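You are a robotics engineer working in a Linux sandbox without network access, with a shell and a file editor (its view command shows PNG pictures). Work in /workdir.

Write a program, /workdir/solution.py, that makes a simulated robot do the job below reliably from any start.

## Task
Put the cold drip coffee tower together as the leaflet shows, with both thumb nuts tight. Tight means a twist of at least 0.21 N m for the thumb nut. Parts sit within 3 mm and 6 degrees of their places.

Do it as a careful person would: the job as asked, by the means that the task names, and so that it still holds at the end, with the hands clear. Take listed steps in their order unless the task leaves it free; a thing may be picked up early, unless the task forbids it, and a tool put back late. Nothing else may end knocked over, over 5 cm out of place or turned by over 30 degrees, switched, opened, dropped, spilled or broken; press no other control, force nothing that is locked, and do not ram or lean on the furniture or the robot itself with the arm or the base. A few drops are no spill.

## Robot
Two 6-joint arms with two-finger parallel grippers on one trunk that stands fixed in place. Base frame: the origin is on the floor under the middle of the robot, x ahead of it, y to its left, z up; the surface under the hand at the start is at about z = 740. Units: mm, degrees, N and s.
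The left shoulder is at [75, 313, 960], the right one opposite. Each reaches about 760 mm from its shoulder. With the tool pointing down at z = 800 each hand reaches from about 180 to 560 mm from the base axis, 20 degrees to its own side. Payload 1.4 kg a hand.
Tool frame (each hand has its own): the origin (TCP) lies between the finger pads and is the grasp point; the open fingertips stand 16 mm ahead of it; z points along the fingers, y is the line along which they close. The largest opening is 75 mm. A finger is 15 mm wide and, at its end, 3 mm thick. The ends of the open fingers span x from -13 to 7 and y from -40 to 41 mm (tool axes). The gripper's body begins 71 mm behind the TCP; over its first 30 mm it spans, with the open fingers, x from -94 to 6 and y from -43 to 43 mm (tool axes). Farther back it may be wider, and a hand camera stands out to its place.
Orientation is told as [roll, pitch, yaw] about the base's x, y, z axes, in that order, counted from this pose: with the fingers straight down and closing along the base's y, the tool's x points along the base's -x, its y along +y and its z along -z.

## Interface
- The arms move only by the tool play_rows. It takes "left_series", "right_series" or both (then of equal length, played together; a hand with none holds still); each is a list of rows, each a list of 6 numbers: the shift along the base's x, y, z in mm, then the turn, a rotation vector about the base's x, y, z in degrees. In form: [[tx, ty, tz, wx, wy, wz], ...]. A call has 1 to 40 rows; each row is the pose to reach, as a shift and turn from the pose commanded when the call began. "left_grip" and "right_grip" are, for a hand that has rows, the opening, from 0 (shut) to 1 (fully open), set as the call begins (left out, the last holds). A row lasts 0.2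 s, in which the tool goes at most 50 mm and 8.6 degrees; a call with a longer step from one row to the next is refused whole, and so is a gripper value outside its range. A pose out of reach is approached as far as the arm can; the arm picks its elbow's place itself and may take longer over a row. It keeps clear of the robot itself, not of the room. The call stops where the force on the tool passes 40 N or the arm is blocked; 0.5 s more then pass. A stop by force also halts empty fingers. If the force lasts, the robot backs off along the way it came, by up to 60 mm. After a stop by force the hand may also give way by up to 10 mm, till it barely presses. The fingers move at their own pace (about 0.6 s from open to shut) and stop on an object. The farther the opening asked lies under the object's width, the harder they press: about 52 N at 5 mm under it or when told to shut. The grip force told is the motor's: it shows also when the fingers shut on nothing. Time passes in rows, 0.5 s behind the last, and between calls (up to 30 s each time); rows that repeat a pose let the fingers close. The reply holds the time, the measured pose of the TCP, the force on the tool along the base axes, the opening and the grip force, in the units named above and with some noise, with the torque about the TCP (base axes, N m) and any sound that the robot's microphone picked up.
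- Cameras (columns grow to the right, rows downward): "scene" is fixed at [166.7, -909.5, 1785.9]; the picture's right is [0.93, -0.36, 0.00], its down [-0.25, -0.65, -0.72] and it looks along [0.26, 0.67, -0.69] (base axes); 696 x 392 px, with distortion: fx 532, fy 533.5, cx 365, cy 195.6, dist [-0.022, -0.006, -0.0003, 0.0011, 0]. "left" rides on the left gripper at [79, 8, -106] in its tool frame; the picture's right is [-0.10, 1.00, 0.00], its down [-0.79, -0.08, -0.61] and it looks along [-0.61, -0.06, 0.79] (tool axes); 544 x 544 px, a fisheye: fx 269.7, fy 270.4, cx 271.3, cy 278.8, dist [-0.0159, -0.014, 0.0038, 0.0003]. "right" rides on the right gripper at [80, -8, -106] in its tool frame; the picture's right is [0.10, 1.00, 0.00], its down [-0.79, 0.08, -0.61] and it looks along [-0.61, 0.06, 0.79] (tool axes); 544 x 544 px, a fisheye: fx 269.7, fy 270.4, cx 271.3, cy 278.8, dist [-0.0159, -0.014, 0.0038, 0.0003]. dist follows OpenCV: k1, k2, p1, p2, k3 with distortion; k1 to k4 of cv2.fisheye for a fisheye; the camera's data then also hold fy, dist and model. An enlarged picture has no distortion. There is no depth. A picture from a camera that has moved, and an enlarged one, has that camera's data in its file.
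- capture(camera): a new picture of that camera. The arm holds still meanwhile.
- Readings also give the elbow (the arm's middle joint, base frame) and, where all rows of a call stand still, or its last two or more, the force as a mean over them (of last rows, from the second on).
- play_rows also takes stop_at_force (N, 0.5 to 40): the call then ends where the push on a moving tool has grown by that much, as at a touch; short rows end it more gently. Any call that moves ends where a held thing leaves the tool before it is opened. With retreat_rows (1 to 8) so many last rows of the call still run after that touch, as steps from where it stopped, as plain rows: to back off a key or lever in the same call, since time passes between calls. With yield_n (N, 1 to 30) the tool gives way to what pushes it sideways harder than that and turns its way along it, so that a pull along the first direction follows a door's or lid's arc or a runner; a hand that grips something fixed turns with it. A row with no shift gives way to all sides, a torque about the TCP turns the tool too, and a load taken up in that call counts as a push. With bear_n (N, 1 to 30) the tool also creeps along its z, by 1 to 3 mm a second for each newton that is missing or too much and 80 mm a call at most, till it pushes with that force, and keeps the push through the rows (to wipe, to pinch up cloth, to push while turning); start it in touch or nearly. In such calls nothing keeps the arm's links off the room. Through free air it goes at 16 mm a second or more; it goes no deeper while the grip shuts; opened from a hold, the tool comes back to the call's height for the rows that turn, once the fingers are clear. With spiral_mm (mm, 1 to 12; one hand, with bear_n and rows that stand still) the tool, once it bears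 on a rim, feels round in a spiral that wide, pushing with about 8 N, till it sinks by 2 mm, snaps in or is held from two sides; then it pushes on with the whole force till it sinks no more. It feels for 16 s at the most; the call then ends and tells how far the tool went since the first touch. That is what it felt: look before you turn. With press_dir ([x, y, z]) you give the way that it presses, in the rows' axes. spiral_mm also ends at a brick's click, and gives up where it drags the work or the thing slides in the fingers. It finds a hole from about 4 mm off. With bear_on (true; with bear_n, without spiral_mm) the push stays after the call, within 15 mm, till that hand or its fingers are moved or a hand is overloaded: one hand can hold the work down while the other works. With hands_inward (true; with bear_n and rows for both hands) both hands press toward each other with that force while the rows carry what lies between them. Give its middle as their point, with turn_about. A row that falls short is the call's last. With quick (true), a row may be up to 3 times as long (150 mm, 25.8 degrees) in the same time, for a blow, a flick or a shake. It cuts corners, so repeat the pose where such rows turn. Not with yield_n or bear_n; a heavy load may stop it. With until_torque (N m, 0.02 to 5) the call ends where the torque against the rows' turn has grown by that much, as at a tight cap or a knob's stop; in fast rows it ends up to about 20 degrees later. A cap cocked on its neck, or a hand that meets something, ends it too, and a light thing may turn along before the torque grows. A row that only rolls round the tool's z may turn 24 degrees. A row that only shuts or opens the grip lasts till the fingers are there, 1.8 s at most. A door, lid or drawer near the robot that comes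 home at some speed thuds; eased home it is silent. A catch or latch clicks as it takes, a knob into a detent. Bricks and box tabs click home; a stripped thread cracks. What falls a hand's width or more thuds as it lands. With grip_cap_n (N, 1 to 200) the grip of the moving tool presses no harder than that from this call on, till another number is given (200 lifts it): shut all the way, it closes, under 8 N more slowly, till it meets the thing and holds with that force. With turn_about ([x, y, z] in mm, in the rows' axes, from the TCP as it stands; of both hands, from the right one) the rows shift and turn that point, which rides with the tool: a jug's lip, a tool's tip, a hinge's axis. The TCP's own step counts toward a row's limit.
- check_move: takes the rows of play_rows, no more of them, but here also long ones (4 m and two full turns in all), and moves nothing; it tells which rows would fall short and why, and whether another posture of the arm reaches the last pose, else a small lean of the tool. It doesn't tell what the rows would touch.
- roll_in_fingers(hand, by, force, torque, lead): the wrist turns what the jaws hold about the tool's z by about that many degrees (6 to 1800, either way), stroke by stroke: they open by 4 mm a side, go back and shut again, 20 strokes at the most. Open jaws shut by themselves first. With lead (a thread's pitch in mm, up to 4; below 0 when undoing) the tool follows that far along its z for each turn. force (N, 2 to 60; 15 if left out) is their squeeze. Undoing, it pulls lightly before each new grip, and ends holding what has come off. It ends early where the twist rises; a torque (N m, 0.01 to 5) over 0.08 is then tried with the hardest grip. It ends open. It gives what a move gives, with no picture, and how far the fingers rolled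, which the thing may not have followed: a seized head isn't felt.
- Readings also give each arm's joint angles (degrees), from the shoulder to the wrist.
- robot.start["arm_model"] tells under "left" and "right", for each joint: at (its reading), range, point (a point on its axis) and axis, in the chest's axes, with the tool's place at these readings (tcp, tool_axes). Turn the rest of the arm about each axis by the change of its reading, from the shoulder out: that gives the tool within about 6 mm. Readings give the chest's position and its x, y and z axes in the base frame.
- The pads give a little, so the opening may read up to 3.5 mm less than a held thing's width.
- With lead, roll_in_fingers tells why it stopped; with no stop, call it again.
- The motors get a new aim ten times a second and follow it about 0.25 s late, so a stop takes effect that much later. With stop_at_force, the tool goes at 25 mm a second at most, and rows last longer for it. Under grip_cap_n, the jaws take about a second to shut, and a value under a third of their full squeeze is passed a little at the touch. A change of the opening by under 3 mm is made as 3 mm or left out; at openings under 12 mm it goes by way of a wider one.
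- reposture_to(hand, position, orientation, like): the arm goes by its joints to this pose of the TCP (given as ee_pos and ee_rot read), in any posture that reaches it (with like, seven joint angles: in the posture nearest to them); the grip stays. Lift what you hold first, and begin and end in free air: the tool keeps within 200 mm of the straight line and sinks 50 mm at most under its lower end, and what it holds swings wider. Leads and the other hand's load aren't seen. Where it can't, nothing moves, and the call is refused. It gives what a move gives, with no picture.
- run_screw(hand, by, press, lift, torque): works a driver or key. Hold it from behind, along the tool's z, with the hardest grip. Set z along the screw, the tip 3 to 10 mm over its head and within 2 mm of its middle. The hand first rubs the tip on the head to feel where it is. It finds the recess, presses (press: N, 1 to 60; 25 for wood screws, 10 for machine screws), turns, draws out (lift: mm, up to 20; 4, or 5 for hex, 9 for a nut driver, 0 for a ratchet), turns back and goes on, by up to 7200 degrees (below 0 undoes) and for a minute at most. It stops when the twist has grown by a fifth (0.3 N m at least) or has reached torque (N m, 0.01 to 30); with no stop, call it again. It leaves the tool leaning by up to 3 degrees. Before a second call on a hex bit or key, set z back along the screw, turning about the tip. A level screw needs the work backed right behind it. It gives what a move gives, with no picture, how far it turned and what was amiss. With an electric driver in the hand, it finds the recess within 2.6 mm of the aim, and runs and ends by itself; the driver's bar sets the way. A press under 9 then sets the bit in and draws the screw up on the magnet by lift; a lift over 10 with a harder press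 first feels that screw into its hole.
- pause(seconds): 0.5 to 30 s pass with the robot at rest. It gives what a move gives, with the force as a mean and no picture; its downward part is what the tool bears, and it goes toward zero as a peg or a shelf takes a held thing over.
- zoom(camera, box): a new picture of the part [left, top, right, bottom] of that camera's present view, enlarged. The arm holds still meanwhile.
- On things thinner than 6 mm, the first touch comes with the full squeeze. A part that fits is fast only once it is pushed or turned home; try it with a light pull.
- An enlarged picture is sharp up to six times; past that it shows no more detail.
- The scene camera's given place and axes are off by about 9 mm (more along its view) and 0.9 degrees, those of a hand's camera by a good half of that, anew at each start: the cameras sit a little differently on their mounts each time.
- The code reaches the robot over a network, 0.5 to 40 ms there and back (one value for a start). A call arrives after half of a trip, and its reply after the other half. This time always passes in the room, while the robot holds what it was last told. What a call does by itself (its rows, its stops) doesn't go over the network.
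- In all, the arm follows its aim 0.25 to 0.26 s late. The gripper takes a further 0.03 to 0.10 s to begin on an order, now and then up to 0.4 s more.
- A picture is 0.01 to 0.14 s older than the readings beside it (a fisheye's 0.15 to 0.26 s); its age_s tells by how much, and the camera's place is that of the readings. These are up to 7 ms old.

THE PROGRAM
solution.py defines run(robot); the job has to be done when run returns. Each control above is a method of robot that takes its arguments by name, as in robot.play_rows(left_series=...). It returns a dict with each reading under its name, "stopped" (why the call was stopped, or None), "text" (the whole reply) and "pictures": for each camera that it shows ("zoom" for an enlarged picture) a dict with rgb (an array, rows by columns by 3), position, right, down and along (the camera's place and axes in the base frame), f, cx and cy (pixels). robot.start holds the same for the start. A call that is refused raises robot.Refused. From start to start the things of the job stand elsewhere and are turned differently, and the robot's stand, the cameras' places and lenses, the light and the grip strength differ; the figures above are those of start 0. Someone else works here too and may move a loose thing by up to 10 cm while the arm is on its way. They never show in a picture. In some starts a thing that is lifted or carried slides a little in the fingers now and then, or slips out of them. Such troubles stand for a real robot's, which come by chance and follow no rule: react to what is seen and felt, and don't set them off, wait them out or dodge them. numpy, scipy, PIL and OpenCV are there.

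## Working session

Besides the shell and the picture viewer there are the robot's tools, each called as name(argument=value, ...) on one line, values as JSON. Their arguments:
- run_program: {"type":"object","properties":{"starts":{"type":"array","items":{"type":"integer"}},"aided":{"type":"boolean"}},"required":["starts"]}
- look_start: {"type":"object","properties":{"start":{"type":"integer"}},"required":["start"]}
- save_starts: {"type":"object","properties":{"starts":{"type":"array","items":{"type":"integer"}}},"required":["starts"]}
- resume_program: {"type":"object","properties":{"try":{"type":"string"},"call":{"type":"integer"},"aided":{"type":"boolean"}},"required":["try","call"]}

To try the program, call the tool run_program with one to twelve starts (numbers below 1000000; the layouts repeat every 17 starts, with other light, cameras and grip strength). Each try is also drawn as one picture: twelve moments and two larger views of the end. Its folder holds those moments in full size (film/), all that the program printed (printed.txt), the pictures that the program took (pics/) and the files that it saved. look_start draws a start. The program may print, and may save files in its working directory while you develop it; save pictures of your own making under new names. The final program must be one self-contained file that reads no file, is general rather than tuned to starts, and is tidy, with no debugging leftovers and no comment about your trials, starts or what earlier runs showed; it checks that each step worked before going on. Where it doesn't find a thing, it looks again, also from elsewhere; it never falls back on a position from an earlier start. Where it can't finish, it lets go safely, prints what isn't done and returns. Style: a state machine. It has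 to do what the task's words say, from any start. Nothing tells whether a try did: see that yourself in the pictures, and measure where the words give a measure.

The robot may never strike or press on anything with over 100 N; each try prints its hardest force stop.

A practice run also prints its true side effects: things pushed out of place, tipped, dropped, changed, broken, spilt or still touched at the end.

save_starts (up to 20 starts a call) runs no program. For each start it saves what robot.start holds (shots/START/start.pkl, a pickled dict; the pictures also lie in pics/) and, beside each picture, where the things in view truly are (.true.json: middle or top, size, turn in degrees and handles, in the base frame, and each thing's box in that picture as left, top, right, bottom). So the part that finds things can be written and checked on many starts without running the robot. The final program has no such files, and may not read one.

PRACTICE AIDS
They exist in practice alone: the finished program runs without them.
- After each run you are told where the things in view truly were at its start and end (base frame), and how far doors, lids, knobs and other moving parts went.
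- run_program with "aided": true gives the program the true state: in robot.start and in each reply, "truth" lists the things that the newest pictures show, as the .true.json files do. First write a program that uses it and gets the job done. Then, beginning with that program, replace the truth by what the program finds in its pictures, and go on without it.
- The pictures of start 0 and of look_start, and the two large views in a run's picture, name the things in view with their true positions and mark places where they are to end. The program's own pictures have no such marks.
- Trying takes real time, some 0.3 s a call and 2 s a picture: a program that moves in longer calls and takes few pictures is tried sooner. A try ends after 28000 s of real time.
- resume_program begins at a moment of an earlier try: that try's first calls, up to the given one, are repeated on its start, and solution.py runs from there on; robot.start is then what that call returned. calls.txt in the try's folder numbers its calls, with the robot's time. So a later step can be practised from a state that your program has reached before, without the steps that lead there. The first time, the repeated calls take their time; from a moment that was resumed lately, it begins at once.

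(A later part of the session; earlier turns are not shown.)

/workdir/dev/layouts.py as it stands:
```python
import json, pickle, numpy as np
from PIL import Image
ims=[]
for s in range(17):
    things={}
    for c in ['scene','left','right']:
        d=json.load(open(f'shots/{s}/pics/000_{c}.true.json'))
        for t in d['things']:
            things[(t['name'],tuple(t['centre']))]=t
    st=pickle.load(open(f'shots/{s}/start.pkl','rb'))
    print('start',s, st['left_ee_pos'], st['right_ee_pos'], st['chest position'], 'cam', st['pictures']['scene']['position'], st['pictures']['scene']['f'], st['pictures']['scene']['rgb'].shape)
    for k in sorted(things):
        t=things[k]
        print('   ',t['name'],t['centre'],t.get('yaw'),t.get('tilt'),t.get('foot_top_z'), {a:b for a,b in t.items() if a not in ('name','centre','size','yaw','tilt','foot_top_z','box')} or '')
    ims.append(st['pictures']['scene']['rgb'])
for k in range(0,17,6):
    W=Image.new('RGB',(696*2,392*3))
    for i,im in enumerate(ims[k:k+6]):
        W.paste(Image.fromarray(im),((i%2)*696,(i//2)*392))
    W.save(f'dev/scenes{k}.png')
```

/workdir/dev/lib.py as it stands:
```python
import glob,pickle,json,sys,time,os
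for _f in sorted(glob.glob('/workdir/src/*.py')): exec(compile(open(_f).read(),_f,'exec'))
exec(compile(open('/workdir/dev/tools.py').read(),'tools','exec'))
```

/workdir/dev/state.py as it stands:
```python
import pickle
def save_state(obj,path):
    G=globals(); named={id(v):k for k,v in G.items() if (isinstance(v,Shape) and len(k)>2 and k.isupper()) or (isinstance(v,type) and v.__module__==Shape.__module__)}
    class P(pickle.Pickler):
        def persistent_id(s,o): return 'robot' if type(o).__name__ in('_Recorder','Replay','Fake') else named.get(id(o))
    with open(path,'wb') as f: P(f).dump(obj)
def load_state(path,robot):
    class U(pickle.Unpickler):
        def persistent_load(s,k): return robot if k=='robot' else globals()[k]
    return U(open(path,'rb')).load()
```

```bash
cd /workdir && cat src/80_nuts.py src/90_job.py; cat dev/x7.py dev/wrap.py dev/mk.sh
```

```text
# ----------------------------------------------------------------------------------------------
# Screwing on the thumb nuts. The hand leans so far that its wrist stands over the rod.
# ----------------------------------------------------------------------------------------------

NUT_OPENING = 44.0
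TIGHT = 0.31  # N m to turn a nut up to, beyond what the arm reads while it turns empty


def about_rod(seat, angles):
    """The turns about the upright line through the seat."""
    return shift(seat) @ spin(angles) @ shift(-seat)


def some_of(stroke):
    return list(stroke[::len(stroke) // 4 + 1]) + list(stroke[-1:])


class NutTurner:
    def __init__(self, room, hands):
        self.room, self.hands = room, hands
        self.alarm = 0.1

    @staticmethod
    def stroke_from(arm, tool, seat):
        """The poses of the longest clockwise stroke that the joints allow, this one among them."""
        tools = about_rod(seat, np.arange(180, -180, -3)) @ tool
        joints = arm.solve(np.stack([tools, raised(tools, 25)]))
        good = (joint_room(joints) > [[4], [2]]).all(0) & (np.abs(joints[0, :, 5]) < 80)
        middle = np.where(good, np.abs(joints[0, :, 5]), np.inf).argmin()
        tools, good = (np.roll(a, len(good) // 2 - middle, 0) for a in (tools, good))
        runs = np.cumsum(~good)
        return tools[good & (runs == runs[len(good) // 2])]

    def start(self, arm, place):
        """Sets the held nut on the rod and turns it in. Tells whether it withstands a light pull."""
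        hands, carry = self.hands, arm.lag
        self.alarm, hands.eyes.pushed = 0.1, 1.0
        tools = self.stroke_from(arm, hands.tool_for(arm, raised(place, -2)), place[:3, 3])
        if len(tools) < 12:
            raise Setback("the thumb nut has turned too far in the fingers")
        for height in (11, 8, 4, -2):
            arm.slide(hands.tool_for(arm, raised(place, height)), 0.2,
                      lag=np.r_[arm.lag[:2], carry[2], arm.lag[3:]])
            log('  nut down', height, hands.height_over(arm, place), arm.lag - carry, arm.force)
        tools = tools[norm(difference(tools, arm.tool)).argmin():]
        for part in np.array_split(tools, min(4, len(tools))):
            arm.follow(arm.solve(part), 0.4, lag=carry)
            log('first', len(tools) * 3, hands.height_over(arm, place), arm.lag - carry, arm.force, arm.moment * 100)
            if abs(arm.lag[5] - carry[5]) > 4:
                break
        before = arm.tool
        arm.slide(before, 0.2, lag=carry + pushing(-12))
        risen = difference(arm.tool, before)[2]
        log('pulled', risen, arm.force)
        if risen < 4:
            arm.slide(before, 0.2, lag=pushing(0))
            hands.forget_held(arm)
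            arm.grip(NUT_OPENING)
        return risen < 4

    def stroke(self, arm, seat):
        """The poses of a stroke with the fingers around the nut."""
        strokes = [self.stroke_from(arm, drawn_back(pose(facing(0, pitch), seat + UP * 11.5), 10), seat)
                   for pitch in (15, 25, 35, 45)]
        return max(strokes, key=lambda stroke: min(len(stroke), 40))

    @staticmethod
    def turn_open(arm, tools, at, **options):
        now = norm(difference(tools, arm.tool)).argmin()
        arm.follow(arm.solve(tools[np.linspace(now, at, abs(now - at) + 1).astype(int)]), **options)

    def grip_anew(self, arm, tools, at, force):
        """Turns the open hand to a pose of the stroke and shuts it there."""
        self.turn_open(arm, tools, at, lag=pushing(0))
        arm.settle(tools[at], 1.2, 2)
        arm.grip(0, grip_cap_n=force)
        log('  gripped', arm.opening, difference(arm.tool, tools[at]), arm.moment * 100)
        if abs(arm.opening - 27) > 4:
            raise Setback("the fingers have missed the thumb nut")

    @staticmethod
    def let_go(arm):
        arm.slide(arm.tool, 0.3, lag=pushing(0))
        arm.grip(NUT_OPENING)

    def run_down(self, arm, seat):
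        """Gives the nut one stroke. Tells whether it ran free to the end."""
        tools = self.stroke(arm, seat)
        self.grip_anew(arm, tools, 0, 14)
        free = arm.follow(arm.solve(tools), 0.6, until_torque=self.alarm)
        log('stroke', free, 3 * norm(difference(tools, arm.tool)).argmin(), arm.lag, arm.moment * 100)
        self.let_go(arm)
        return free

    def tighten(self, arm, seat):
        """Turns the nut on in small steps. Tells whether it has become tight."""
        tools, idle, twists = self.stroke(arm, seat), [], []
        start = max(len(tools) // 2 - 6, 0)
        self.turn_open(arm, tools, start, lag=pushing(0))
        for _ in range(12):
            idle.append(self.turn_a_little(arm))
        self.grip_anew(arm, tools, start, 200)
        while len(twists) < 45 and not (len(twists) > 2 and np.mean(twists[-3:]) > TIGHT):
            twists.append(self.turn_a_little(arm) - np.median(idle[3:]))
        log('tightened', (np.array(idle) * 100).round().astype(int), (np.array(twists) * 100).round().astype(int), arm.lag)
        self.let_go(arm)
        self.hands.eyes.pushed = 3.0
        return np.mean(twists[-3:]) > TIGHT - 0.05

    @staticmethod
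    def turn_a_little(arm):
        """Gives the twist that the arm reads then, its own friction included."""
        arm.play(np.array([nudged(arm.aim, [0, 0, 0, 0, 0, -1.2], [0, 0, 10])] * 2))
        return arm.moment[2]
# ----------------------------------------------------------------------------------------------
# The job, as a state machine.
# ----------------------------------------------------------------------------------------------

# The leaflet's order. A part sits at (+-x, 0, z) on the last one of its support's shape, and has
# to be let down from `entry` over that place.
Step = namedtuple("Step", "shape support x z entry")
STEPS = [
    Step(CARAFE, BASE, 0, PLATE, 7.4),
    *[Step(SLEEVE, BASE, ROD_X, PLATE, 204)] * 2,
    Step(SHELF, BASE, 0, 108, 118),
    Step(CUP, SHELF, 0, -10, SPIGOT),
    Step(SIEVE, CUP, 0, 26, 30),
    *[Step(SLEEVE, BASE, ROD_X, 120, 106)] * 2,
    Step(SHELF, BASE, 0, 206, 20),
    *[Step(NUT, BASE, ROD_X, 218, 8)] * 2,
    Step(TANK, SHELF, 0, -10, SPIGOT),
    Step(LID, TANK, 0, 77, 5),
]

# Where a hand looks from: x, y, z, course and pitch.
OVER_MIDDLE, BESIDE_TOWER = (345, 110, 1020, -15, 20), (290, 150, 1040, -35, 30)
OVER_TABLE = [(480, 170, 1010, 20, 20), (470, 450, 1000, -20, 20), PARKING]
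MOST_SETBACKS, MOST_MOVES, MOST_SEARCHES, MOST_PULLS, MOST_STROKES = 10, 12, 4, 7, 45


class State(Enum):
    SURVEY = auto()
    CHOOSE = auto()
    FIND_BASE = auto()
    SEARCH = auto()
    SLIDE_BASE = auto()
    DRAG = auto()
    TAKE = auto()
    SET_DOWN = auto()
    LINE_UP = auto()
    INSERT = auto()
    START_NUT = auto()
    RUN_NUT_DOWN = auto()
    TIGHTEN_NUT = auto()
    CHECK = auto()
    RECOVER = auto()
    GIVE_UP = auto()
    FINISH = auto()
    END = auto()


class Job:
    """Each state is a method of the same name, which gives the next state."""

    def __init__(self, robot):
        self.robot, self.arms = robot, [Arm(robot, "left"), Arm(robot, "right")]
        self.room = Room(self.arms)
        self.eyes, self.planner = Eyes(self.room), Planner(self.room)
        self.hands = Hands(self.room, self.eyes)
        self.mover, self.turner = BaseMover(self.room, self.hands), NutTurner(self.room, self.hands)
        self.state, self.trouble, self.tower, self.pulls = State.SURVEY, None, [self.room.base], 0
        self.begin_step()

    def begin_step(self):
        self.thing = self.move = self.offset = self.place = None
        self.watchers, self.on_seat, self.resisted, self.tight = [], False, False, False
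        self.setbacks = self.moves = self.searches = self.line_ups = self.insertions = self.strokes = 0

    def run(self):
        while self.state is not State.END:
            log('--', self.state.name)
            checkpoint(self)
            try:
                self.state = getattr(self, self.state.name.lower())()
            except (Setback, self.robot.Refused, np.linalg.LinAlgError, ValueError) as trouble:
                log('SETBACK', repr(trouble), traceback.format_exc() if not isinstance(trouble, Setback) else '')
                self.trouble, self.setbacks = trouble, self.setbacks + 1
                self.state = {State.GIVE_UP: State.FINISH, State.FINISH: State.END}.get(
                    self.state, State.RECOVER if self.setbacks <= MOST_SETBACKS else State.GIVE_UP)
        for step in STEPS[len(self.tower) - 1:]:
            print(f"Not done: {step.shape.name} ({self.trouble})")

    @property
    def step(self):
        return STEPS[len(self.tower) - 1]

    @property
    def support(self):
        return [thing for thing in self.tower if thing.shape is self.step.support][-1]

    @property
    def seat(self):
        return self.support.pose @ shift(self.offset)

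    def goals(self):
        """The free places of this step."""
        step, goals = self.step, []
        for x in sorted({step.x, -step.x}):
            goal = Goal(self.support.pose @ shift(x, 0, step.z), step.entry + 22)
            if step.shape is NUT:
                nearest = min(self.arms, key=lambda arm: norm(arm.stand - goal.pose[:3, 3]))
                goal = goal._replace(arms=[nearest], grips=GRIPS[NUT][3:6])
            if all(norm(thing.pose[:3, 3] - goal.pose[:3, 3]) > 20 for thing in self.tower
                   if thing.shape is step.shape):
                goals.append(goal)
        return goals

    # Looking

    def survey(self):
        """Looks over the whole table. The base also tells how the arms' readings err."""
        eyes, views, first_time = self.eyes, [], self.room.base.pose is None
        for arm in self.arms if first_time else []:
            self.hands.go(arm, pose(facing(0, 20), arm.tool[:3, 3] * [1, 1, 0] + [10, 0, 1025]))
        for arm in self.arms:
            if first_time and self.hands.visit(arm, stance(arm, *OVER_MIDDLE)):
                view = View(arm)
                eyes.sight_fingers(view)
                eyes.search_base(view)
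            points = grid(spaced(390, 790, 20), spaced(60, 560, 20) * arm.side, [750, 800])
            for place in OVER_TABLE:
                if not arm.held and self.hands.visit(arm, stance(arm, *place)):
                    views.append(eyes.view_of_table(arm, points))
                    if first_time and (place is PARKING or eyes.base.lost):
                        eyes.search_base(views[-1])
        if eyes.base.lost:
            raise Setback("the base is not to be seen")
        eyes.search(views)
        return State.CHOOSE

    def find_base(self):
        hands = self.hands
        for arm in self.arms:
            hands.back_off(arm, hands.over_tower(arm, arm.tool))
        for arm in sorted(self.arms, key=lambda arm: -arm.side * arm.tool[1, 3]):
            hands.park(arm)
        for arm in self.arms:
            for place in [BESIDE_TOWER, PARKING, OVER_MIDDLE, OVER_TABLE[0]][:1 if arm.held else None]:
                if (hands.visit(arm, hands.over_tower(arm, stance(arm, *place)))
                        and self.eyes.search_base(View(arm))):
                    break
            hands.park(arm)
        if self.room.base.lost:
            raise Setback("the base is not to be seen")
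        return State.CHOOSE

    def search(self):
        """Looks for lost things: where they were last, then all over, then part by part."""
        self.searches += 1
        lost = [thing for thing in self.room.things if thing.lost]
        last_seen = [thing.middle for thing in lost if thing.pose is not None]
        if self.searches % 2 and last_seen:
            regions = [(centre, 130 + 20 * self.searches) for centre in last_seen]
        elif self.searches == 2 and last_seen:
            return State.SURVEY
        else:
            regions = [(centre, 170) for centre in grid([600, 360], [-330, 0, 330], [TABLE])]
        for centre, radius in regions:
            if any(thing.lost for thing in lost):
                centre = np.r_[centre[:2], TABLE + 20]
                views = self.hands.views_around(centre, radius - 30)
                if views:
                    self.eyes.search(views, (centre, radius + 30))
        if not any(thing.lost for thing in lost):
            self.searches = 0
        return State.CHOOSE

    # Deciding

    def choose(self):
        room = self.room
        if len(self.tower) > len(STEPS):
            return State.FINISH
        if room.base.lost:
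            return State.SURVEY if room.base.pose is None else State.FIND_BASE
        if any(arm.held for arm in self.arms):
            return self.choose_for_held()
        if self.on_seat:
            return State.CHECK
        if any(thing.lost for thing in room.things) and self.searches < 2:
            return State.SEARCH
        leeway = (1 + self.pulls / 8) * (1 if len(self.tower) == 1 else 2.5)
        if (off_work_place(self.eyes.calibration.stations[-1]) > leeway and self.pulls < MOST_PULLS
                and all(thing.shape is not SHELF for thing in self.tower)):
            return self.clear_lane()
        things = [thing for thing in room.loose(self.step.shape) if not thing.lost]
        if not things and self.searches < MOST_SEARCHES:
            return State.SEARCH
        goals, planner = self.goals(), self.planner
        ways = [(State.TAKE, lambda thing: planner.straight(thing, goals)),
                (State.TAKE, lambda thing: planner.by_rests(thing, goals))]
        if self.step.shape is SHELF:
            slippery = self.thing in things and len(self.thing.failed_grips) > 2
            ways.insert(0 if slippery else 2, (State.DRAG, planner.drag))
        for some in ([thing for thing in things if thing is self.thing], things):
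            for state, plan in ways:
                moves = [(move.cost, move, thing) for thing in some for move in [plan(thing)] if move]
                if moves:
                    _, self.move, self.thing = min(moves, key=first)
                    self.moves += 1
                    self.trouble = "it does not get to its place"
                    return state if self.moves <= MOST_MOVES else State.GIVE_UP
        if things and self.setbacks < 2:
            things[0].lost = True
            raise Setback(f"no grip on the {self.step.shape.name} is free")
        self.trouble = "it is out of reach" if things else "it is not to be found"
        return State.GIVE_UP

    def clear_lane(self):
        for thing in self.mover.in_the_way() if self.moves < 4 else []:
            move = self.planner.straight(thing, self.planner.rests(thing, [self.mover.lane()]))
            if move:
                self.thing, self.move, self.moves = thing, move, self.moves + 1
                return State.TAKE
        return State.SLIDE_BASE

    def choose_for_held(self):
        """After a setback: another go at the thing's place, or else back to the table."""
        arm, planner = self.move.arm, self.planner
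        move = None
        if self.move.goal.then is None and self.line_ups < 3:
            move = planner.carry_on(arm, self.goals())
        move = move or planner.carry_on(arm, planner.rests(arm.held))
        if move is None:
            self.trouble = "there is no place to set it down"
            return State.GIVE_UP
        self.move = move
        return State.LINE_UP if move.goal.then is None else State.SET_DOWN

    # Moving things

    def slide_base(self):
        self.pulls += 1
        self.mover.pull()
        return State.FIND_BASE

    def drag(self):
        log('drag', self.thing.middle, self.move.grip.name, self.move.goal.pose[:3, 3])
        self.thing.failed_grips = []
        self.hands.drag(self.thing, self.move)
        return State.CHOOSE

    def take(self):
        thing, move, self.line_ups = self.thing, self.move, 0
        log('move', thing.shape.name, move.cost, thing.middle, thing.tilt, 'to', move.goal.pose[:3, 3],
            angle_between(move.goal.pose[:3, 2], UP), move.goal.then is not None)
        over = apply(inverse(move.goal.pose), thing.pose[:3, 3])
        entered = move.goal.then is None and norm(over[:2]) < 3.5 and -3 < over[2] < self.step.entry - 1
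        thing.failed_grips.append((move.arm, move.grip.name))
        self.hands.take(thing, move, 0 if entered else 42)
        thing.failed_grips.pop()
        if move.goal.then is not None:
            return State.SET_DOWN
        if entered:
            self.offset, self.place = apply(inverse(self.support.pose), move.goal.pose[:3, 3]), move.goal.pose
            return State.INSERT
        return State.LINE_UP

    def set_down(self):
        thing, move = self.thing, self.move
        self.hands.set_down(move.arm, move.put @ inverse(move.grip.pose))
        thing.pose, thing.failed_grips = move.goal.then, []
        thing.lost = not np.allclose(move.goal.then, move.goal.pose)
        return State.CHOOSE

    def line_up(self):
        thing, move, hands, arm = self.thing, self.move, self.hands, self.move.arm
        self.line_ups += 1
        self.offset = apply(inverse(self.support.pose), move.goal.pose[:3, 3]).round(1)
        tools = [move.put @ inverse(move.grip.pose) @ inverse(thing.in_hand)]
        if thing.shape is NUT:
            tools = some_of(self.turner.stroke_from(arm, tools[0], self.seat[:3, 3])[1:]) or tools
        ready, tools = raised(tools[0], move.goal.lift), tools + [raised(tools[0], move.goal.lift / 2)]
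        above = hands.over_tower(arm, ready)
        if above[2, 3] > ready[2, 3] + 15 and joint_room(arm.solve(above)) > 2:
            hands.go(arm, above, then=tools)
            self.eyes.view_of_tower(arm)
        hands.go(arm, ready, then=tools)
        self.watchers = hands.watch_work(arm, arm.tool @ thing.in_hand, [thing, self.room.base, self.support])
        self.place = hands.line_up(arm, self.watchers, self.support, self.offset, self.step.entry + 6)
        return State.START_NUT if thing.shape is NUT else State.INSERT

    def insert(self):
        arm, hands, entry = self.move.arm, self.hands, self.step.entry
        self.on_seat = True
        arrived = hands.lower(arm, self.place, entry, min(3 + 12 * self.insertions, 45))
        self.insertions += 1
        if not arrived and entry - hands.height_over(arm, self.place)[2] < 14:
            raise Setback(f"the {self.thing.shape.name} does not go in")
        hands.let_go(arm)
        return State.CHECK

    def start_nut(self):
        self.on_seat, self.resisted, self.tight = True, False, False
        if not self.turner.start(self.move.arm, self.place):
            raise Setback("the thumb nut has not caught the thread")
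        return State.CHECK

    def run_nut_down(self):
        arm, seat = self.move.arm, self.place[:3, 3]
        stroke = self.turner.stroke(arm, seat)
        if len(stroke) < 12:
            self.trouble = "the arm cannot turn it there"
            return State.GIVE_UP
        if norm(difference(stroke, arm.tool) * [1, 1, 0.5, 1, 1, 1]).min() > 12:
            self.hands.back_off(arm, raised(arm.tool, 25))
            self.hands.go(arm, raised(stroke[0], 25), NUT_OPENING, some_of(stroke))
            self.watchers = self.hands.watch_work(arm, self.seat, [self.thing, self.room.base])
        for _ in range(3):
            self.strokes += 1
            if self.strokes > MOST_STROKES:
                self.trouble = "it does not screw down"
                return State.GIVE_UP
            self.resisted = not self.turner.run_down(arm, seat)
            if self.resisted:
                break
        return State.CHECK

    def tighten_nut(self):
        self.tight = self.turner.tighten(self.move.arm, self.place[:3, 3])
        self.resisted = False
        return State.CHECK

    # Checking

    def check(self):
        """Looks whether the thing that was let go of is on its seat."""
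        thing, step, arm, hands = self.thing, self.step, self.move.arm, self.hands
        skip = [thing, self.room.base, self.support]
        if not self.watchers:
            hands.watch(arm, apply(self.seat, thing.shape.skin[::5]), skip)
            self.watchers = hands.watch_work(arm, self.seat, skip)
        views = hands.views_of_tower(self.watchers)
        fit = self.eyes.measure_over(views, thing, self.seat, step.entry)
        off, tilt = apply(inverse(self.seat), fit.pose[:3, 3]), angle_between(fit.pose[:3, 2], UP)
        log('check', thing.shape.name, fit.quality, off, tilt)
        thing.pose, thing.lost = fit.pose, False
        if fit.quality < PLAIN_FIT:
            thing.pose, thing.lost, self.on_seat = self.seat, True, False
            raise Setback(f"the {thing.shape.name} is not on the tower")
        if thing.shape is NUT and not self.tight:
            self.place = arm.tool @ inverse(views[0].tool) @ self.seat
            if self.resisted and off[2] > 2:
                self.turner.alarm = min(self.turner.alarm + 0.03, 0.22)
            return State.TIGHTEN_NUT if self.resisted and off[2] <= 2 else State.RUN_NUT_DOWN
        if thing.shape is not NUT and (off[2] > 2.3 or tilt > 4 or norm(off[:2]) > 4.5):
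            self.on_seat = False
            raise Setback(f"the {thing.shape.name} is not seated")
        thing.pose = nearest_turn(thing.shape, self.seat, thing.pose)
        thing.fitted, thing.in_tower = True, inverse(self.room.base.pose) @ thing.pose
        if thing.shape in (SLEEVE, SHELF):
            self.eyes.frame = self.eyes.frame.joined(thing.shape, self.offset)
        if thing.shape is NUT:
            arm.slide(raised(arm.tool, 25))
        self.tower.append(thing)
        self.begin_step()
        return State.CHOOSE

    # Trouble, and the end

    def recover(self):
        """Brings the hands into the clear, with whatever they still hold."""
        reply = self.robot.pause(seconds=0.5)
        self.watchers = []
        for arm in self.arms:
            arm.read(reply)
            if norm(arm.lag[:3]) > 25:
                arm.slide(arm.tool, 0.5, lag=pushing(0))
            if arm.held and not arm.has_hold:
                thing, arm.squeezing = arm.held, False
                self.hands.forget_held(arm)
                thing.lost = True
                arm.grip(thing.grip.opening, grip_cap_n=200)
                self.hands.back_off(arm, arm.tool @ shift(thing.grip.retreat))
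            elif arm.held and self.on_seat:
                height = self.step.entry + 12 - self.hands.height_over(arm, self.place)[2]
                arm.grip(0 if arm.squeezing else None, grip_cap_n=200)
                self.hands.back_off(arm, raised(arm.tool, max(height, 0)))
                self.on_seat = False
            elif arm.squeezing and not arm.held:
                arm.grip(arm.opening + 22, grip_cap_n=200)
                self.hands.back_off(arm, drawn_back(arm.tool, 28))
            arm.claims = []
        return State.CHOOSE

    def give_up(self):
        """Sets down what is held, or lets go of it where it is supported."""
        for arm in self.arms:
            if arm.held:
                move = None if self.on_seat else self.planner.carry_on(arm, self.planner.rests(arm.held))
                if move:
                    self.hands.set_down(arm, move.put @ inverse(move.grip.pose))
                else:
                    self.hands.let_go(arm)
        return State.FINISH

    def finish(self):
        for arm in sorted(self.arms, key=lambda arm: -arm.side * arm.tool[1, 3]):
            if arm.held or arm.squeezing:
                arm.held = None
                arm.grip(arm.opening + 22, grip_cap_n=200)
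            self.hands.park(arm)
        return State.END


def run(robot):
    Job(robot).run()
RESUME=None
def run(robot):
    job=load_state(RESUME,robot) if RESUME else Job(robot)
    job.run()


# ---- development wrapper: records the replies and a log
import pickle, time, traceback
np.set_printoptions(precision=1, suppress=True, linewidth=200)
_resume=globals().get('RESUME'); _first=int(_resume.split('_')[-1][:-4]) if _resume else 0
if _resume: open('from.txt','w').write(_resume)
_calls=[]; _log=open('log.txt','w'); _now=[0.]
def _f(x): return round(float(x),2) if isinstance(x,(float,np.floating)) else [_f(y) for y in x] if isinstance(x,(list,tuple)) else int(x) if isinstance(x,np.integer) else x
def log(*a):
    print(f'[{_first+len(_calls)} {_now[0]:.0f}s]',*map(_f,a),file=_log,flush=True)
def checkpoint(obj):
    if obj.state.name in ('CHOOSE','RECOVER','TAKE','LINE_UP','CHECK','TIGHTEN_NUT','SEARCH'): save_state(obj,f'state_{_first+len(_calls)}.pkl')
def _slim(r):
    r=dict(r)
    if 'pictures' in r: r['pictures']={k:{a:b for a,b in p.items() if a!='rgb'} for k,p in r['pictures'].items()}
    return r
class _Recorder:
    def __init__(s,r): s._r=r; s.start=r.start; s.Refused=r.Refused
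    def __getattr__(s,name):
        def call(**kw):
            try: r=getattr(s._r,name)(**kw)
            except s._r.Refused as e:
                _calls.append((name,kw,'refused: '+str(e))); log('REFUSED',name,e); raise
            _calls.append((name,kw,_slim(r))); _now[0]=r.get('t',_now[0])
            if r.get('stopped'): log('stopped',name,r['stopped'])
            return r
        return call
_run=run
def run(robot):
    try: _run(_Recorder(robot))
    except Exception:
        log(traceback.format_exc()); print(traceback.format_exc().splitlines()[-1])
    finally: pickle.dump((_slim(robot.start),_calls),open('calls.pkl','wb'))
#!/bin/bash
# dev build: all modules + given files + recording wrapper
cd /workdir; (for f in src/*.py "$@"; do cat $f; echo; echo; done; cat dev/state.py dev/wrap.py) > solution.py; python3 -c "import ast;ast.parse(open('solution.py').read())"
```

```bash
cd /workdir && export OMP_NUM_THREADS=1 OPENBLAS_NUM_THREADS=1; python3 dev/layouts.py | head -120; cat dev/tp.py; cat dev/ed.py; cat dev/at.sh dev/sum.sh
```

```text
start 0 [236.2, 492.8, 967.6] [283.6, -433.0, 966.6] [-0.0, 0.0, 960.2] cam [ 166.7 -909.5 1785.9] 532.0 (392, 696, 3)
    coffee sieve [589.0, -251.0, 772.0] -88.0 0 [748.0, 796.0] 
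    dripper base [457.0, -9.0, 853.0] 156.0 0 [740.0, 966.0] 
    dripper cup board [549.0, -253.0, 753.0] -88.0 0 [740.0, 766.0] 
    dripper shelf [569.0, 243.0, 754.0] -90.0 0 [748.0, 760.0] 
    dripper shelf [708.0, 332.0, 753.0] 107.0 8 [740.0, 766.0] 
    dripper tank [665.0, -161.0, 789.0] -121.0 0 [748.0, 830.0] 
    filter cup [541.0, -180.0, 776.0] -85.0 0 [748.0, 804.0] 
    knobbed lid [506.0, -262.0, 763.0] 4.0 0 [748.0, 779.0] 
    pillar sleeve [449.0, -256.0, 791.0] -88.0 0 [748.0, 834.0] 
    pillar sleeve [451.0, -326.0, 791.0] -88.0 0 [748.0, 834.0] 
    pillar sleeve [468.0, 311.0, 791.0] -89.0 0 [748.0, 834.0] 
    pillar sleeve [469.0, 241.0, 791.0] -89.0 0 [748.0, 834.0] 
    small carafe [560.0, -350.0, 781.0] -39.0 0 [748.0, 814.0] 
    thumb nut [447.0, 177.0, 756.0] 152.0 0 [748.0, 764.0] 
    thumb nut [650.0, -234.0, 756.0] -11.0 0 [748.0, 764.0] 
start 1 [328.5, 219.1, 1004.9] [288.6, -420.4, 966.5] [-0.1, 0.2, 960.0] cam [ 368.  -634.  1573.4] 446.5 (392, 696, 3)
    coffee sieve [620.0, -321.0, 772.0] 103.0 0 [748.0, 796.0] 
    dripper base [477.0, 40.0, 853.0] -44.0 0 [740.0, 966.0] 
    dripper frame board [570.0, 280.0, 753.0] -90.0 0 [740.0, 766.0] 
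    dripper shelf [574.0, 310.0, 754.0] -113.0 0 [748.0, 760.0] 
    dripper shelf [707.0, 300.0, 754.0] 84.0 12 [740.0, 767.0] 
    dripper tank [627.0, -136.0, 789.0] 4.0 0 [748.0, 830.0] 
    filter cup [667.0, -235.0, 776.0] 94.0 0 [748.0, 804.0] 
    knobbed lid [537.0, -309.0, 763.0] 101.0 0 [748.0, 779.0] 
    pillar sleeve [449.0, -272.0, 791.0] -94.0 0 [748.0, 834.0] 
    pillar sleeve [454.0, -202.0, 791.0] -94.0 0 [748.0, 834.0] 
    pillar sleeve [470.0, 280.0, 791.0] -90.0 0 [748.0, 834.0] 
    pillar sleeve [470.0, 350.0, 791.0] -90.0 0 [748.0, 834.0] 
    small carafe [518.0, -188.0, 781.0] -162.0 0 [748.0, 814.0] 
    tea towel [152.0, -800.0, 880.0] None None None {'corners': [[357.0, -951.0, 880.0], [359.0, -651.0, 880.0], [-63.0, -642.0, 880.0], [-66.0, -942.0, 881.0]], 'top_z': 883.0, 'own_corners': [[-63.0, -642.0, 880.0], [-66.0, -942.0, 881.0], [357.0, -951.0, 880.0], [359.0, -651.0, 880.0]], 'lies_open': 1.0}
    thumb nut [425.0, 281.0, 750.0] -115.0 13 [738.0, 762.0] 
    thumb nut [432.0, -138.0, 756.0] -94.0 0 [748.0, 764.0] 
start 2 [330.9, 217.9, 968.4] [285.5, -425.4, 988.6] [-0.2, -0.0, 960.0] cam [-154.8  578.3 1844.7] 532.0 (392, 696, 3)
    coffee sieve [429.0, -327.0, 769.0] -176.0 15 [739.0, 798.0] 
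    dripper base [476.0, -4.0, 853.0] 2.0 0 [740.0, 966.0] 
    dripper frame board [552.0, 267.0, 753.0] -86.0 0 [740.0, 766.0] 
    dripper shelf [537.0, 166.0, 754.0] 88.0 0 [748.0, 760.0] 
    dripper shelf [664.0, 305.0, 754.0] -66.0 0 [748.0, 760.0] 
    dripper tank [697.0, -131.0, 789.0] 62.0 0 [748.0, 830.0] 
    filter cup [746.0, -234.0, 766.0] -76.0 70 [723.0, 809.0] 
    knobbed lid [572.0, -225.0, 763.0] -99.0 0 [748.0, 779.0] 
    pillar sleeve [447.0, 330.0, 791.0] -86.0 0 [748.0, 834.0] 
    pillar sleeve [453.0, 260.0, 791.0] -86.0 0 [748.0, 834.0] 
    pillar sleeve [468.0, -272.0, 791.0] -91.0 0 [748.0, 834.0] 
    pillar sleeve [470.0, -202.0, 791.0] -91.0 0 [748.0, 834.0] 
    small carafe [531.0, -115.0, 781.0] -10.0 0 [748.0, 814.0] 
    tea towel [152.0, -800.0, 880.0] None None None {'corners': [[357.0, -951.0, 880.0], [360.0, -651.0, 880.0], [-63.0, -642.0, 880.0], [-66.0, -942.0, 881.0]], 'top_z': 883.0, 'own_corners': [[-63.0, -642.0, 880.0], [-66.0, -942.0, 881.0], [357.0, -951.0, 880.0], [360.0, -651.0, 880.0]], 'lies_open': 1.0}
    thumb nut [445.0, -151.0, 756.0] 7.0 0 [748.0, 764.0] 
    thumb nut [516.0, 401.0, 748.0] 78.0 0 [740.0, 756.0] 
start 3 [298.2, 149.9, 967.7] [267.9, -457.7, 966.5] [0.1, 0.1, 959.8] cam [ 338.3  669.1 1460.4] 422.3 (392, 696, 3)
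    coffee sieve [572.0, -318.0, 772.0] -92.0 0 [748.0, 796.0] 
    dripper base [489.0, -52.0, 853.0] -95.0 0 [740.0, 966.0] 
    dripper cup board [532.0, -317.0, 753.0] -92.0 0 [740.0, 766.0] 
    dripper frame board [488.0, 186.0, 753.0] -90.0 0 [740.0, 766.0] 
    dripper shelf [488.0, 186.0, 754.0] -91.0 0 [748.0, 760.0] 
    dripper shelf [609.0, 274.0, 754.0] 86.0 0 [748.0, 760.0] 
    dripper tank [656.0, -264.0, 789.0] 23.0 0 [748.0, 830.0] 
    filter cup [634.0, -409.0, 776.0] -48.0 0 [748.0, 804.0] 
    knobbed lid [527.0, -397.0, 763.0] -158.0 0 [748.0, 779.0] 
    pillar sleeve [388.0, 185.0, 791.0] -90.0 0 [748.0, 834.0] 
    pillar sleeve [388.0, 255.0, 791.0] -90.0 0 [748.0, 834.0] 
    pillar sleeve [430.0, -384.0, 791.0] -92.0 0 [748.0, 834.0] 
    pillar sleeve [432.0, -314.0, 791.0] -92.0 0 [748.0, 834.0] 
    small carafe [524.0, -252.0, 781.0] -92.0 0 [748.0, 814.0] 
    thumb nut [500.0, -316.0, 756.0] 23.0 0 [748.0, 764.0] 
    thumb nut [605.0, 63.0, 753.0] 4.0 90 [735.0, 771.0] 
start 4 [299.2, 312.6, 968.4] [301.9, -392.1, 997.4] [0.1, 0.0, 960.0] cam [ 122.7 -420.5 1614.7] 519.5 (392, 696, 3)
    coffee sieve [568.0, -173.0, 772.0] -90.0 0 [748.0, 796.0] 
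    dripper base [499.0, 115.0, 853.0] -15.0 0 [740.0, 966.0] 
    dripper cup board [528.0, -173.0, 753.0] -90.0 0 [740.0, 766.0] 
    dripper frame board [520.0, 343.0, 753.0] -79.0 0 [740.0, 766.0] 
    dripper shelf [520.0, 343.0, 754.0] -80.0 0 [748.0, 760.0] 
    dripper shelf [613.0, 362.0, 754.0] -77.0 0 [748.0, 760.0] 
    dripper tank [648.0, -97.0, 789.0] -31.0 0 [748.0, 830.0] 
    filter cup [649.0, -219.0, 776.0] -162.0 0 [748.0, 804.0] 
    knobbed lid [498.0, -274.0, 763.0] 75.0 0 [748.0, 779.0] 
    pillar sleeve [408.0, 393.0, 791.0] -79.0 0 [748.0, 834.0] 
    pillar sleeve [421.0, 324.0, 791.0] -79.0 0 [748.0, 834.0] 
    pillar sleeve [428.0, -243.0, 791.0] -90.0 0 [748.0, 834.0] 
    pillar sleeve [428.0, -173.0, 791.0] -90.0 0 [748.0, 834.0] 
    small carafe [508.0, -80.0, 781.0] -72.0 0 [748.0, 814.0] 
    thumb nut [372.0, -27.0, 748.0] -120.0 0 [740.0, 756.0] 
    thumb nut [388.0, 259.0, 751.0] 151.0 37 [734.0, 769.0] 
start 5 [289.1, 166.6, 1031.0] [268.8, -457.5, 1004.6] [0.1, 0.0, 960.0] cam [-157.1  675.5 2243.2] 532.0 (392, 696, 3)
    coffee sieve [560.0, -300.0, 772.0] -90.0 0 [748.0, 796.0] 
    dripper base [462.0, -70.0, 853.0] 98.0 0 [740.0, 966.0] 
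    dripper cup board [520.0, -300.0, 753.0] -90.0 0 [740.0, 766.0] 
    dripper frame board [515.0, 173.0, 753.0] -92.0 0 [740.0, 766.0] 
    dripper shelf [515.0, 173.0, 754.0] -93.0 0 [748.0, 760.0] 
    dripper shelf [663.0, 245.0, 753.0] -27.0 4 [740.0, 766.0] 
    dripper tank [692.0, -266.0, 781.0] 125.0 46 [724.0, 838.0] 
    filter cup [643.0, -453.0, 766.0] 18.0 70 [723.0, 809.0] 
    knobbed lid [523.0, -417.0, 762.0] -114.0 18 [735.0, 789.0] 
    pillar sleeve [415.0, 176.0, 791.0] -92.0 0 [748.0, 834.0] 
    pillar sleeve [418.0, 246.0, 791.0] -92.0 0 [748.0, 834.0] 
    pillar sleeve [420.0, -370.0, 791.0] -90.0 0 [748.0, 834.0] 
    pillar sleeve [420.0, -300.0, 791.0] -90.0 0 [748.0, 834.0] 
    small carafe [510.0, -235.0, 781.0] -90.0 0 [748.0, 814.0] 
    thumb nut [386.0, 136.0, 756.0] 24.0 0 [748.0, 764.0] 
    thumb nut [391.0, -421.0, 751.0] -13.0 30 [735.0, 767.0] 
start 6 [223.0, 499.8, 1020.4] [291.5, -417.9, 965.1] [-0.1, -0.1, 960.1] cam [  17.1 -366.7 1683.8] 523.0 (392, 696, 3)
    coffee sieve [559.0, -329.0, 769.0] -74.0 17 [738.0, 800.0] 
    dripper base [502.0, 39.0, 853.0] -77.0 0 [740.0, 966.0] 
    dripper cup board [570.0, -206.0, 753.0] -89.0 0 [740.0, 766.0] 
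    dripper shelf [596.0, 343.0, 754.0] 77.0 0 [748.0, 760.0] 
    dripper shelf [695.0, 296.0, 754.0] -84.0 0 [748.0, 760.0] 
    dripper tank [701.0, -99.0, 789.0] 158.0 0 [748.0, 830.0] 
    filter cup [659.0, -233.0, 776.0] 145.0 0 [748.0, 804.0] 
    knobbed lid [535.0, -247.0, 763.0] 5.0 0 [748.0, 779.0] 
    pillar sleeve [470.0, -207.0, 791.0] -89.0 0 [748.0, 834.0] 
    pillar sleeve [471.0, -277.0, 791.0] -89.0 0 [748.0, 834.0] 
    pillar sleeve [496.0, 354.0, 791.0] -86.0 0 [748.0, 834.0] 
    pillar sleeve [501.0, 284.0, 791.0] -86.0 0 [748.0, 834.0] 
    small carafe [526.0, -140.0, 781.0] -127.0 0 [748.0, 814.0] 
    tea towel [152.0, -800.0, 880.0] None None None {'corners': [[357.0, -951.0, 880.0], [359.0, -651.0, 880.0], [-63.0, -642.0, 880.0], [-66.0, -942.0, 881.0]], 'top_z': 883.0, 'own_corners': [[-63.0, -642.0, 880.0], [-66.0, -942.0, 881.0], [357.0, -951.0, 880.0], [359.0, -651.0, 880.0]], 'lies_open': 1.0}
    thumb nut [453.0, 316.0, 751.0] 33.0 45 [733.0, 770.0] 
    thumb nut [454.0, -166.0, 756.0] 100.0 0 [748.0, 764.0] 
start 7 [312.7, 241.2, 995.6] [296.7, -402.0, 966.0] [0.0, -0.0, 959.9] cam [ 129.2 -414.4 1644.6] 491.9 (392, 696, 3)
    coffee sieve [438.0, -145.0, 769.0] 80.0 17 [739.0, 799.0] 
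# tp.py: offline planner tests.  tower | layouts | far
exec(open('dev/lib.py').read())
def world(n,move=True):
    st=pickle.load(open(f'/workdir/shots/{n%17}/start.pkl','rb')); job=Job(Fake(st)); room=job.room; rng=np.random.default_rng(n)
    for t in truth_of(n):
        if 'board' in t['name']: room.boards.append(true_pose(t)[1])
    for t in truth_of(n):
        if t['name'] in NAMES:
            SS,p=true_pose(t)
            if t.get('tilt',0)>2:
                p=shift(t['centre'])@spin(t['yaw'] if SS is SHELF else rng.uniform(0,360))@spin(t['tilt'],EY)@shift(0,0,-SS.height/2)
                sk=apply(p,SS.skin); p=raised(p,(room.floor(sk,0)-sk[:,2]).max())
            th=[x for x in room.loose(SS) if x.lost][0]; th.pose,th.lost=p,False
    if move: room.base.pose=shift(320,0,740)@spin(90)
    return job
def fit_on(job,th,goal):
    th.pose=goal.pose; th.lost=False; th.fitted=True; th.in_tower=inverse(job.room.base.pose)@th.pose; job.tower.append(th)
def show(m): return 'NONE' if m is None else f'{m.cost:.0f}'+('' if m.goal.then is None else f'>{angle_between(m.goal.pose[:3,2],UP):.0f}')
if __name__=='__main__' and sys.argv[1]=='tower':
    for a in range(0,181,45):
        for yaw in (50,90,130):
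            job=world(1); c=circle(8)[a//45]*100; job.room.base.pose=shift(320+c[0],c[1],740)@spin(yaw); out=[]
            for t in job.room.things[1:]: t.lost=True
            for step in STEPS:
                th=job.room.loose(step.shape)[0]; g=job.goals()[0]; h=job.planner.holds(th,g)
                best=min(h.items(),key=lambda kv:kv[1][0],default=None)
                out.append(step.shape.name[-5:]+(':--' if best is None else f':{best[1][0]:.0f}'))
                if step.shape is NUT:
                    s=job.turner.stroke(g.arms[0],g.pose[:3,3]); out[-1]+=f'({3*len(s)}@{angle_between(s[0,:3,2],-UP) if len(s) else 0:.0f})'
                fit_on(job,th,g)
            print(c[:2].round(),yaw,*out,flush=True)
if __name__=='__main__' and sys.argv[1]=='far':
    for x,y,yaw in [(720,312,100),(745,312,100),(782,312,100),(800,330,20),(810,300,90),(770,420,60),(740,200,80)]:
        job=world(1); th=max(job.room.loose(SHELF),key=lambda t:t.middle[0]); th.pose=shift(x,y,740)@spin(yaw)
        m=job.planner.straight(th,[Goal(job.room.base.pose@shift(0,0,206),42)]); d=job.planner.drag(th)
        print(x,y,yaw,show(m),m and m.grip.name,d and (round(d.cost),d.grip.name,d.goal.pose[:3,3]))
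def sub(f,a,b):
    import glob
    f=glob.glob(f'/workdir/src/{f}*')[0] if not f.endswith('.py') else '/workdir/'+f
    s=open(f).read(); assert s.count(a)==1,(f,a,s.count(a)); open(f,'w').write(s.replace(a,b))
def between(f,a,z,b):
    """replaces from a up to (not including) z"""
    import glob
    f=glob.glob(f'/workdir/src/{f}*')[0]; s=open(f).read(); assert s.count(a)==1,(f,a,s.count(a))
    i=s.index(a); j=s.index(z,i+1) if z else len(s); open(f,'w').write(s[:i]+b+s[j:])
#!/bin/bash
# at.sh run from to [all]: log lines of these calls
f='s\] base [lr]\|s\] tower'; [ -n "$4" ] && f='^$'
awk -F'[][ ]' -v a=$2 -v b=$3 '/^\[[0-9]+ [0-9]+s\]/{n=$2} n>=a && n<=b' /workdir/runs/$1/log.txt | grep -v "$f" | sed 's/  */ /g; s/\[ /[/g; s/ \]/]/g; s/-0\.\([] ]\)/0\1/g; s/\.\([] ]\)/\1/g' | cut -c1-170
#!/bin/bash
# sum.sh NNN: setbacks of all tries of a run
for d in /workdir/runs/$1_*; do echo "== $(basename $d) $(grep -c 'SLIDE_BASE' $d/log.txt) pulls"; grep "SETBACK\|stopped\|touching\|REFUSED\|-- DRAG\|True$" $d/log.txt | grep -v "stroke" | sed "s/SETBACK Setback(//; s/  */ /g; s/\[ /[/g; s/ \]/]/g" | cut -c1-130; doneException ignored on flushing sys.stdout:
BrokenPipeError: [Errno 32] Broken pipe
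```

View /workdir/dev/m.png

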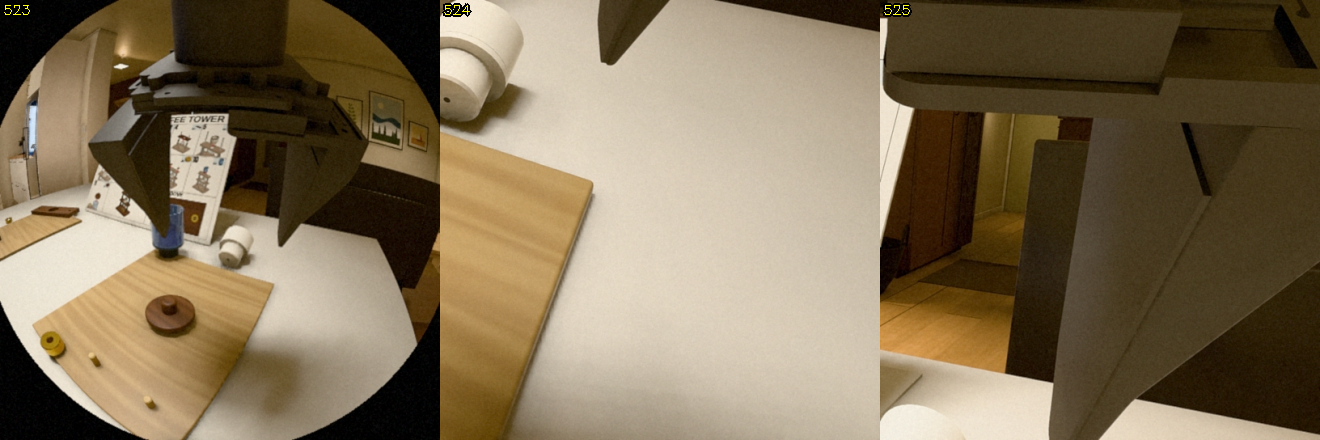

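```bash
cd /workdir && export OMP_NUM_THREADS=1 OPENBLAS_NUM_THREADS=1; cat dev/lib.py dev/state.py; grep -n "^def \|^class " dev/tools.py; python3 dev/layouts.py | grep "^start\|filter cup\|tank\|nut\|carafe" | awk '/^start/{printf "\n%s %s:",$1,$2; next} {print}' | grep -v " 0 \[74[08]" | cut -c1-100; ls runs/037_start2/state_5*
```

```text
import glob,pickle,json,sys,time,os
for _f in sorted(glob.glob('/workdir/src/*.py')): exec(compile(open(_f).read(),_f,'exec'))
exec(compile(open('/workdir/dev/tools.py').read(),'tools','exec'))
import pickle
def save_state(obj,path):
    G=globals(); named={id(v):k for k,v in G.items() if (isinstance(v,Shape) and len(k)>2 and k.isupper()) or (isinstance(v,type) and v.__module__==Shape.__module__)}
    class P(pickle.Pickler):
        def persistent_id(s,o): return 'robot' if type(o).__name__ in('_Recorder','Replay','Fake') else named.get(id(o))
    with open(path,'wb') as f: P(f).dump(obj)
def load_state(path,robot):
    class U(pickle.Unpickler):
        def persistent_load(s,k): return robot if k=='robot' else globals()[k]
    return U(open(path,'rb')).load()
4:def draw(view,pic,items,scale=1,gamma=.8):
13:def crop(view,shape,X,size=300,pts=None):
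18:def label(im,t): cv2.putText(im,t,(3,14),0,.45,(0,0,0),3); cv2.putText(im,t,(3,14),0,.45,(255,255,0),1); return im
19:def sheet(ims,cols,path='/workdir/dev/m.png'):
22:class Fake:
25:def reading(hand,M,opening=75):
28:class Replay:
50:def log(*a): pass
52:def truth_of(layout):
57:def true_pose(t):
60:def start_view(s,hand):
66:def checkpoint(o): pass
68:def replay_from(run_,call):


    thumb nut [425.0, 281.0, 750.0] -115.0 13 [738.0, 762.0] 

    filter cup [746.0, -234.0, 766.0] -76.0 70 [723.0, 809.0] 

    thumb nut [605.0, 63.0, 753.0] 4.0 90 [735.0, 771.0] 

    thumb nut [388.0, 259.0, 751.0] 151.0 37 [734.0, 769.0] 

start 5:    dripper tank [692.0, -266.0, 781.0] 125.0 46 [724.0, 838.0] 
    filter cup [643.0, -453.0, 766.0] 18.0 70 [723.0, 809.0] 
    thumb nut [391.0, -421.0, 751.0] -13.0 30 [735.0, 767.0] 

    thumb nut [453.0, 316.0, 751.0] 33.0 45 [733.0, 770.0] 

    thumb nut [437.0, -298.0, 751.0] 104.0 38 [734.0, 769.0] 

start 8:    dripper tank [695.0, -363.0, 773.0] 102.0 65 [720.0, 827.0] 
    filter cup [341.0, -326.0, 766.0] -151.0 70 [728.0, 804.0] 

    thumb nut [433.0, 223.0, 751.0] -75.0 45 [733.0, 770.0] 
    thumb nut [448.0, -144.0, 750.0] 85.0 13 [738.0, 761.0] 

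    small carafe [497.0, -372.0, 778.0] -154.0 14 [738.0, 818.0] 


    thumb nut [420.0, 256.0, 753.0] 85.0 90 [735.0, 771.0] 
    thumb nut [489.0, -33.0, 752.0] -127.0 52 [733.0, 771.0] 

start 13:    dripper tank [620.0, -88.0, 768.0] 152.0 90 [737.0, 799.0] 

start 14:    dripper tank [686.0, -263.0, 768.0] -5.0 90 [735.0, 801.0] 

    thumb nut [389.0, -105.0, 751.0] 107.0 28 [735.0, 766.0] 

    filter cup [696.0, -263.0, 767.0] -97.0 70 [722.0, 811.0] 
runs/037_start2/state_509.pkl
runs/037_start2/state_519.pkl
runs/037_start2/state_520.pkl
runs/037_start2/state_541.pkl
runs/037_start2/state_542.pkl
runs/037_start2/state_563.pkl
```

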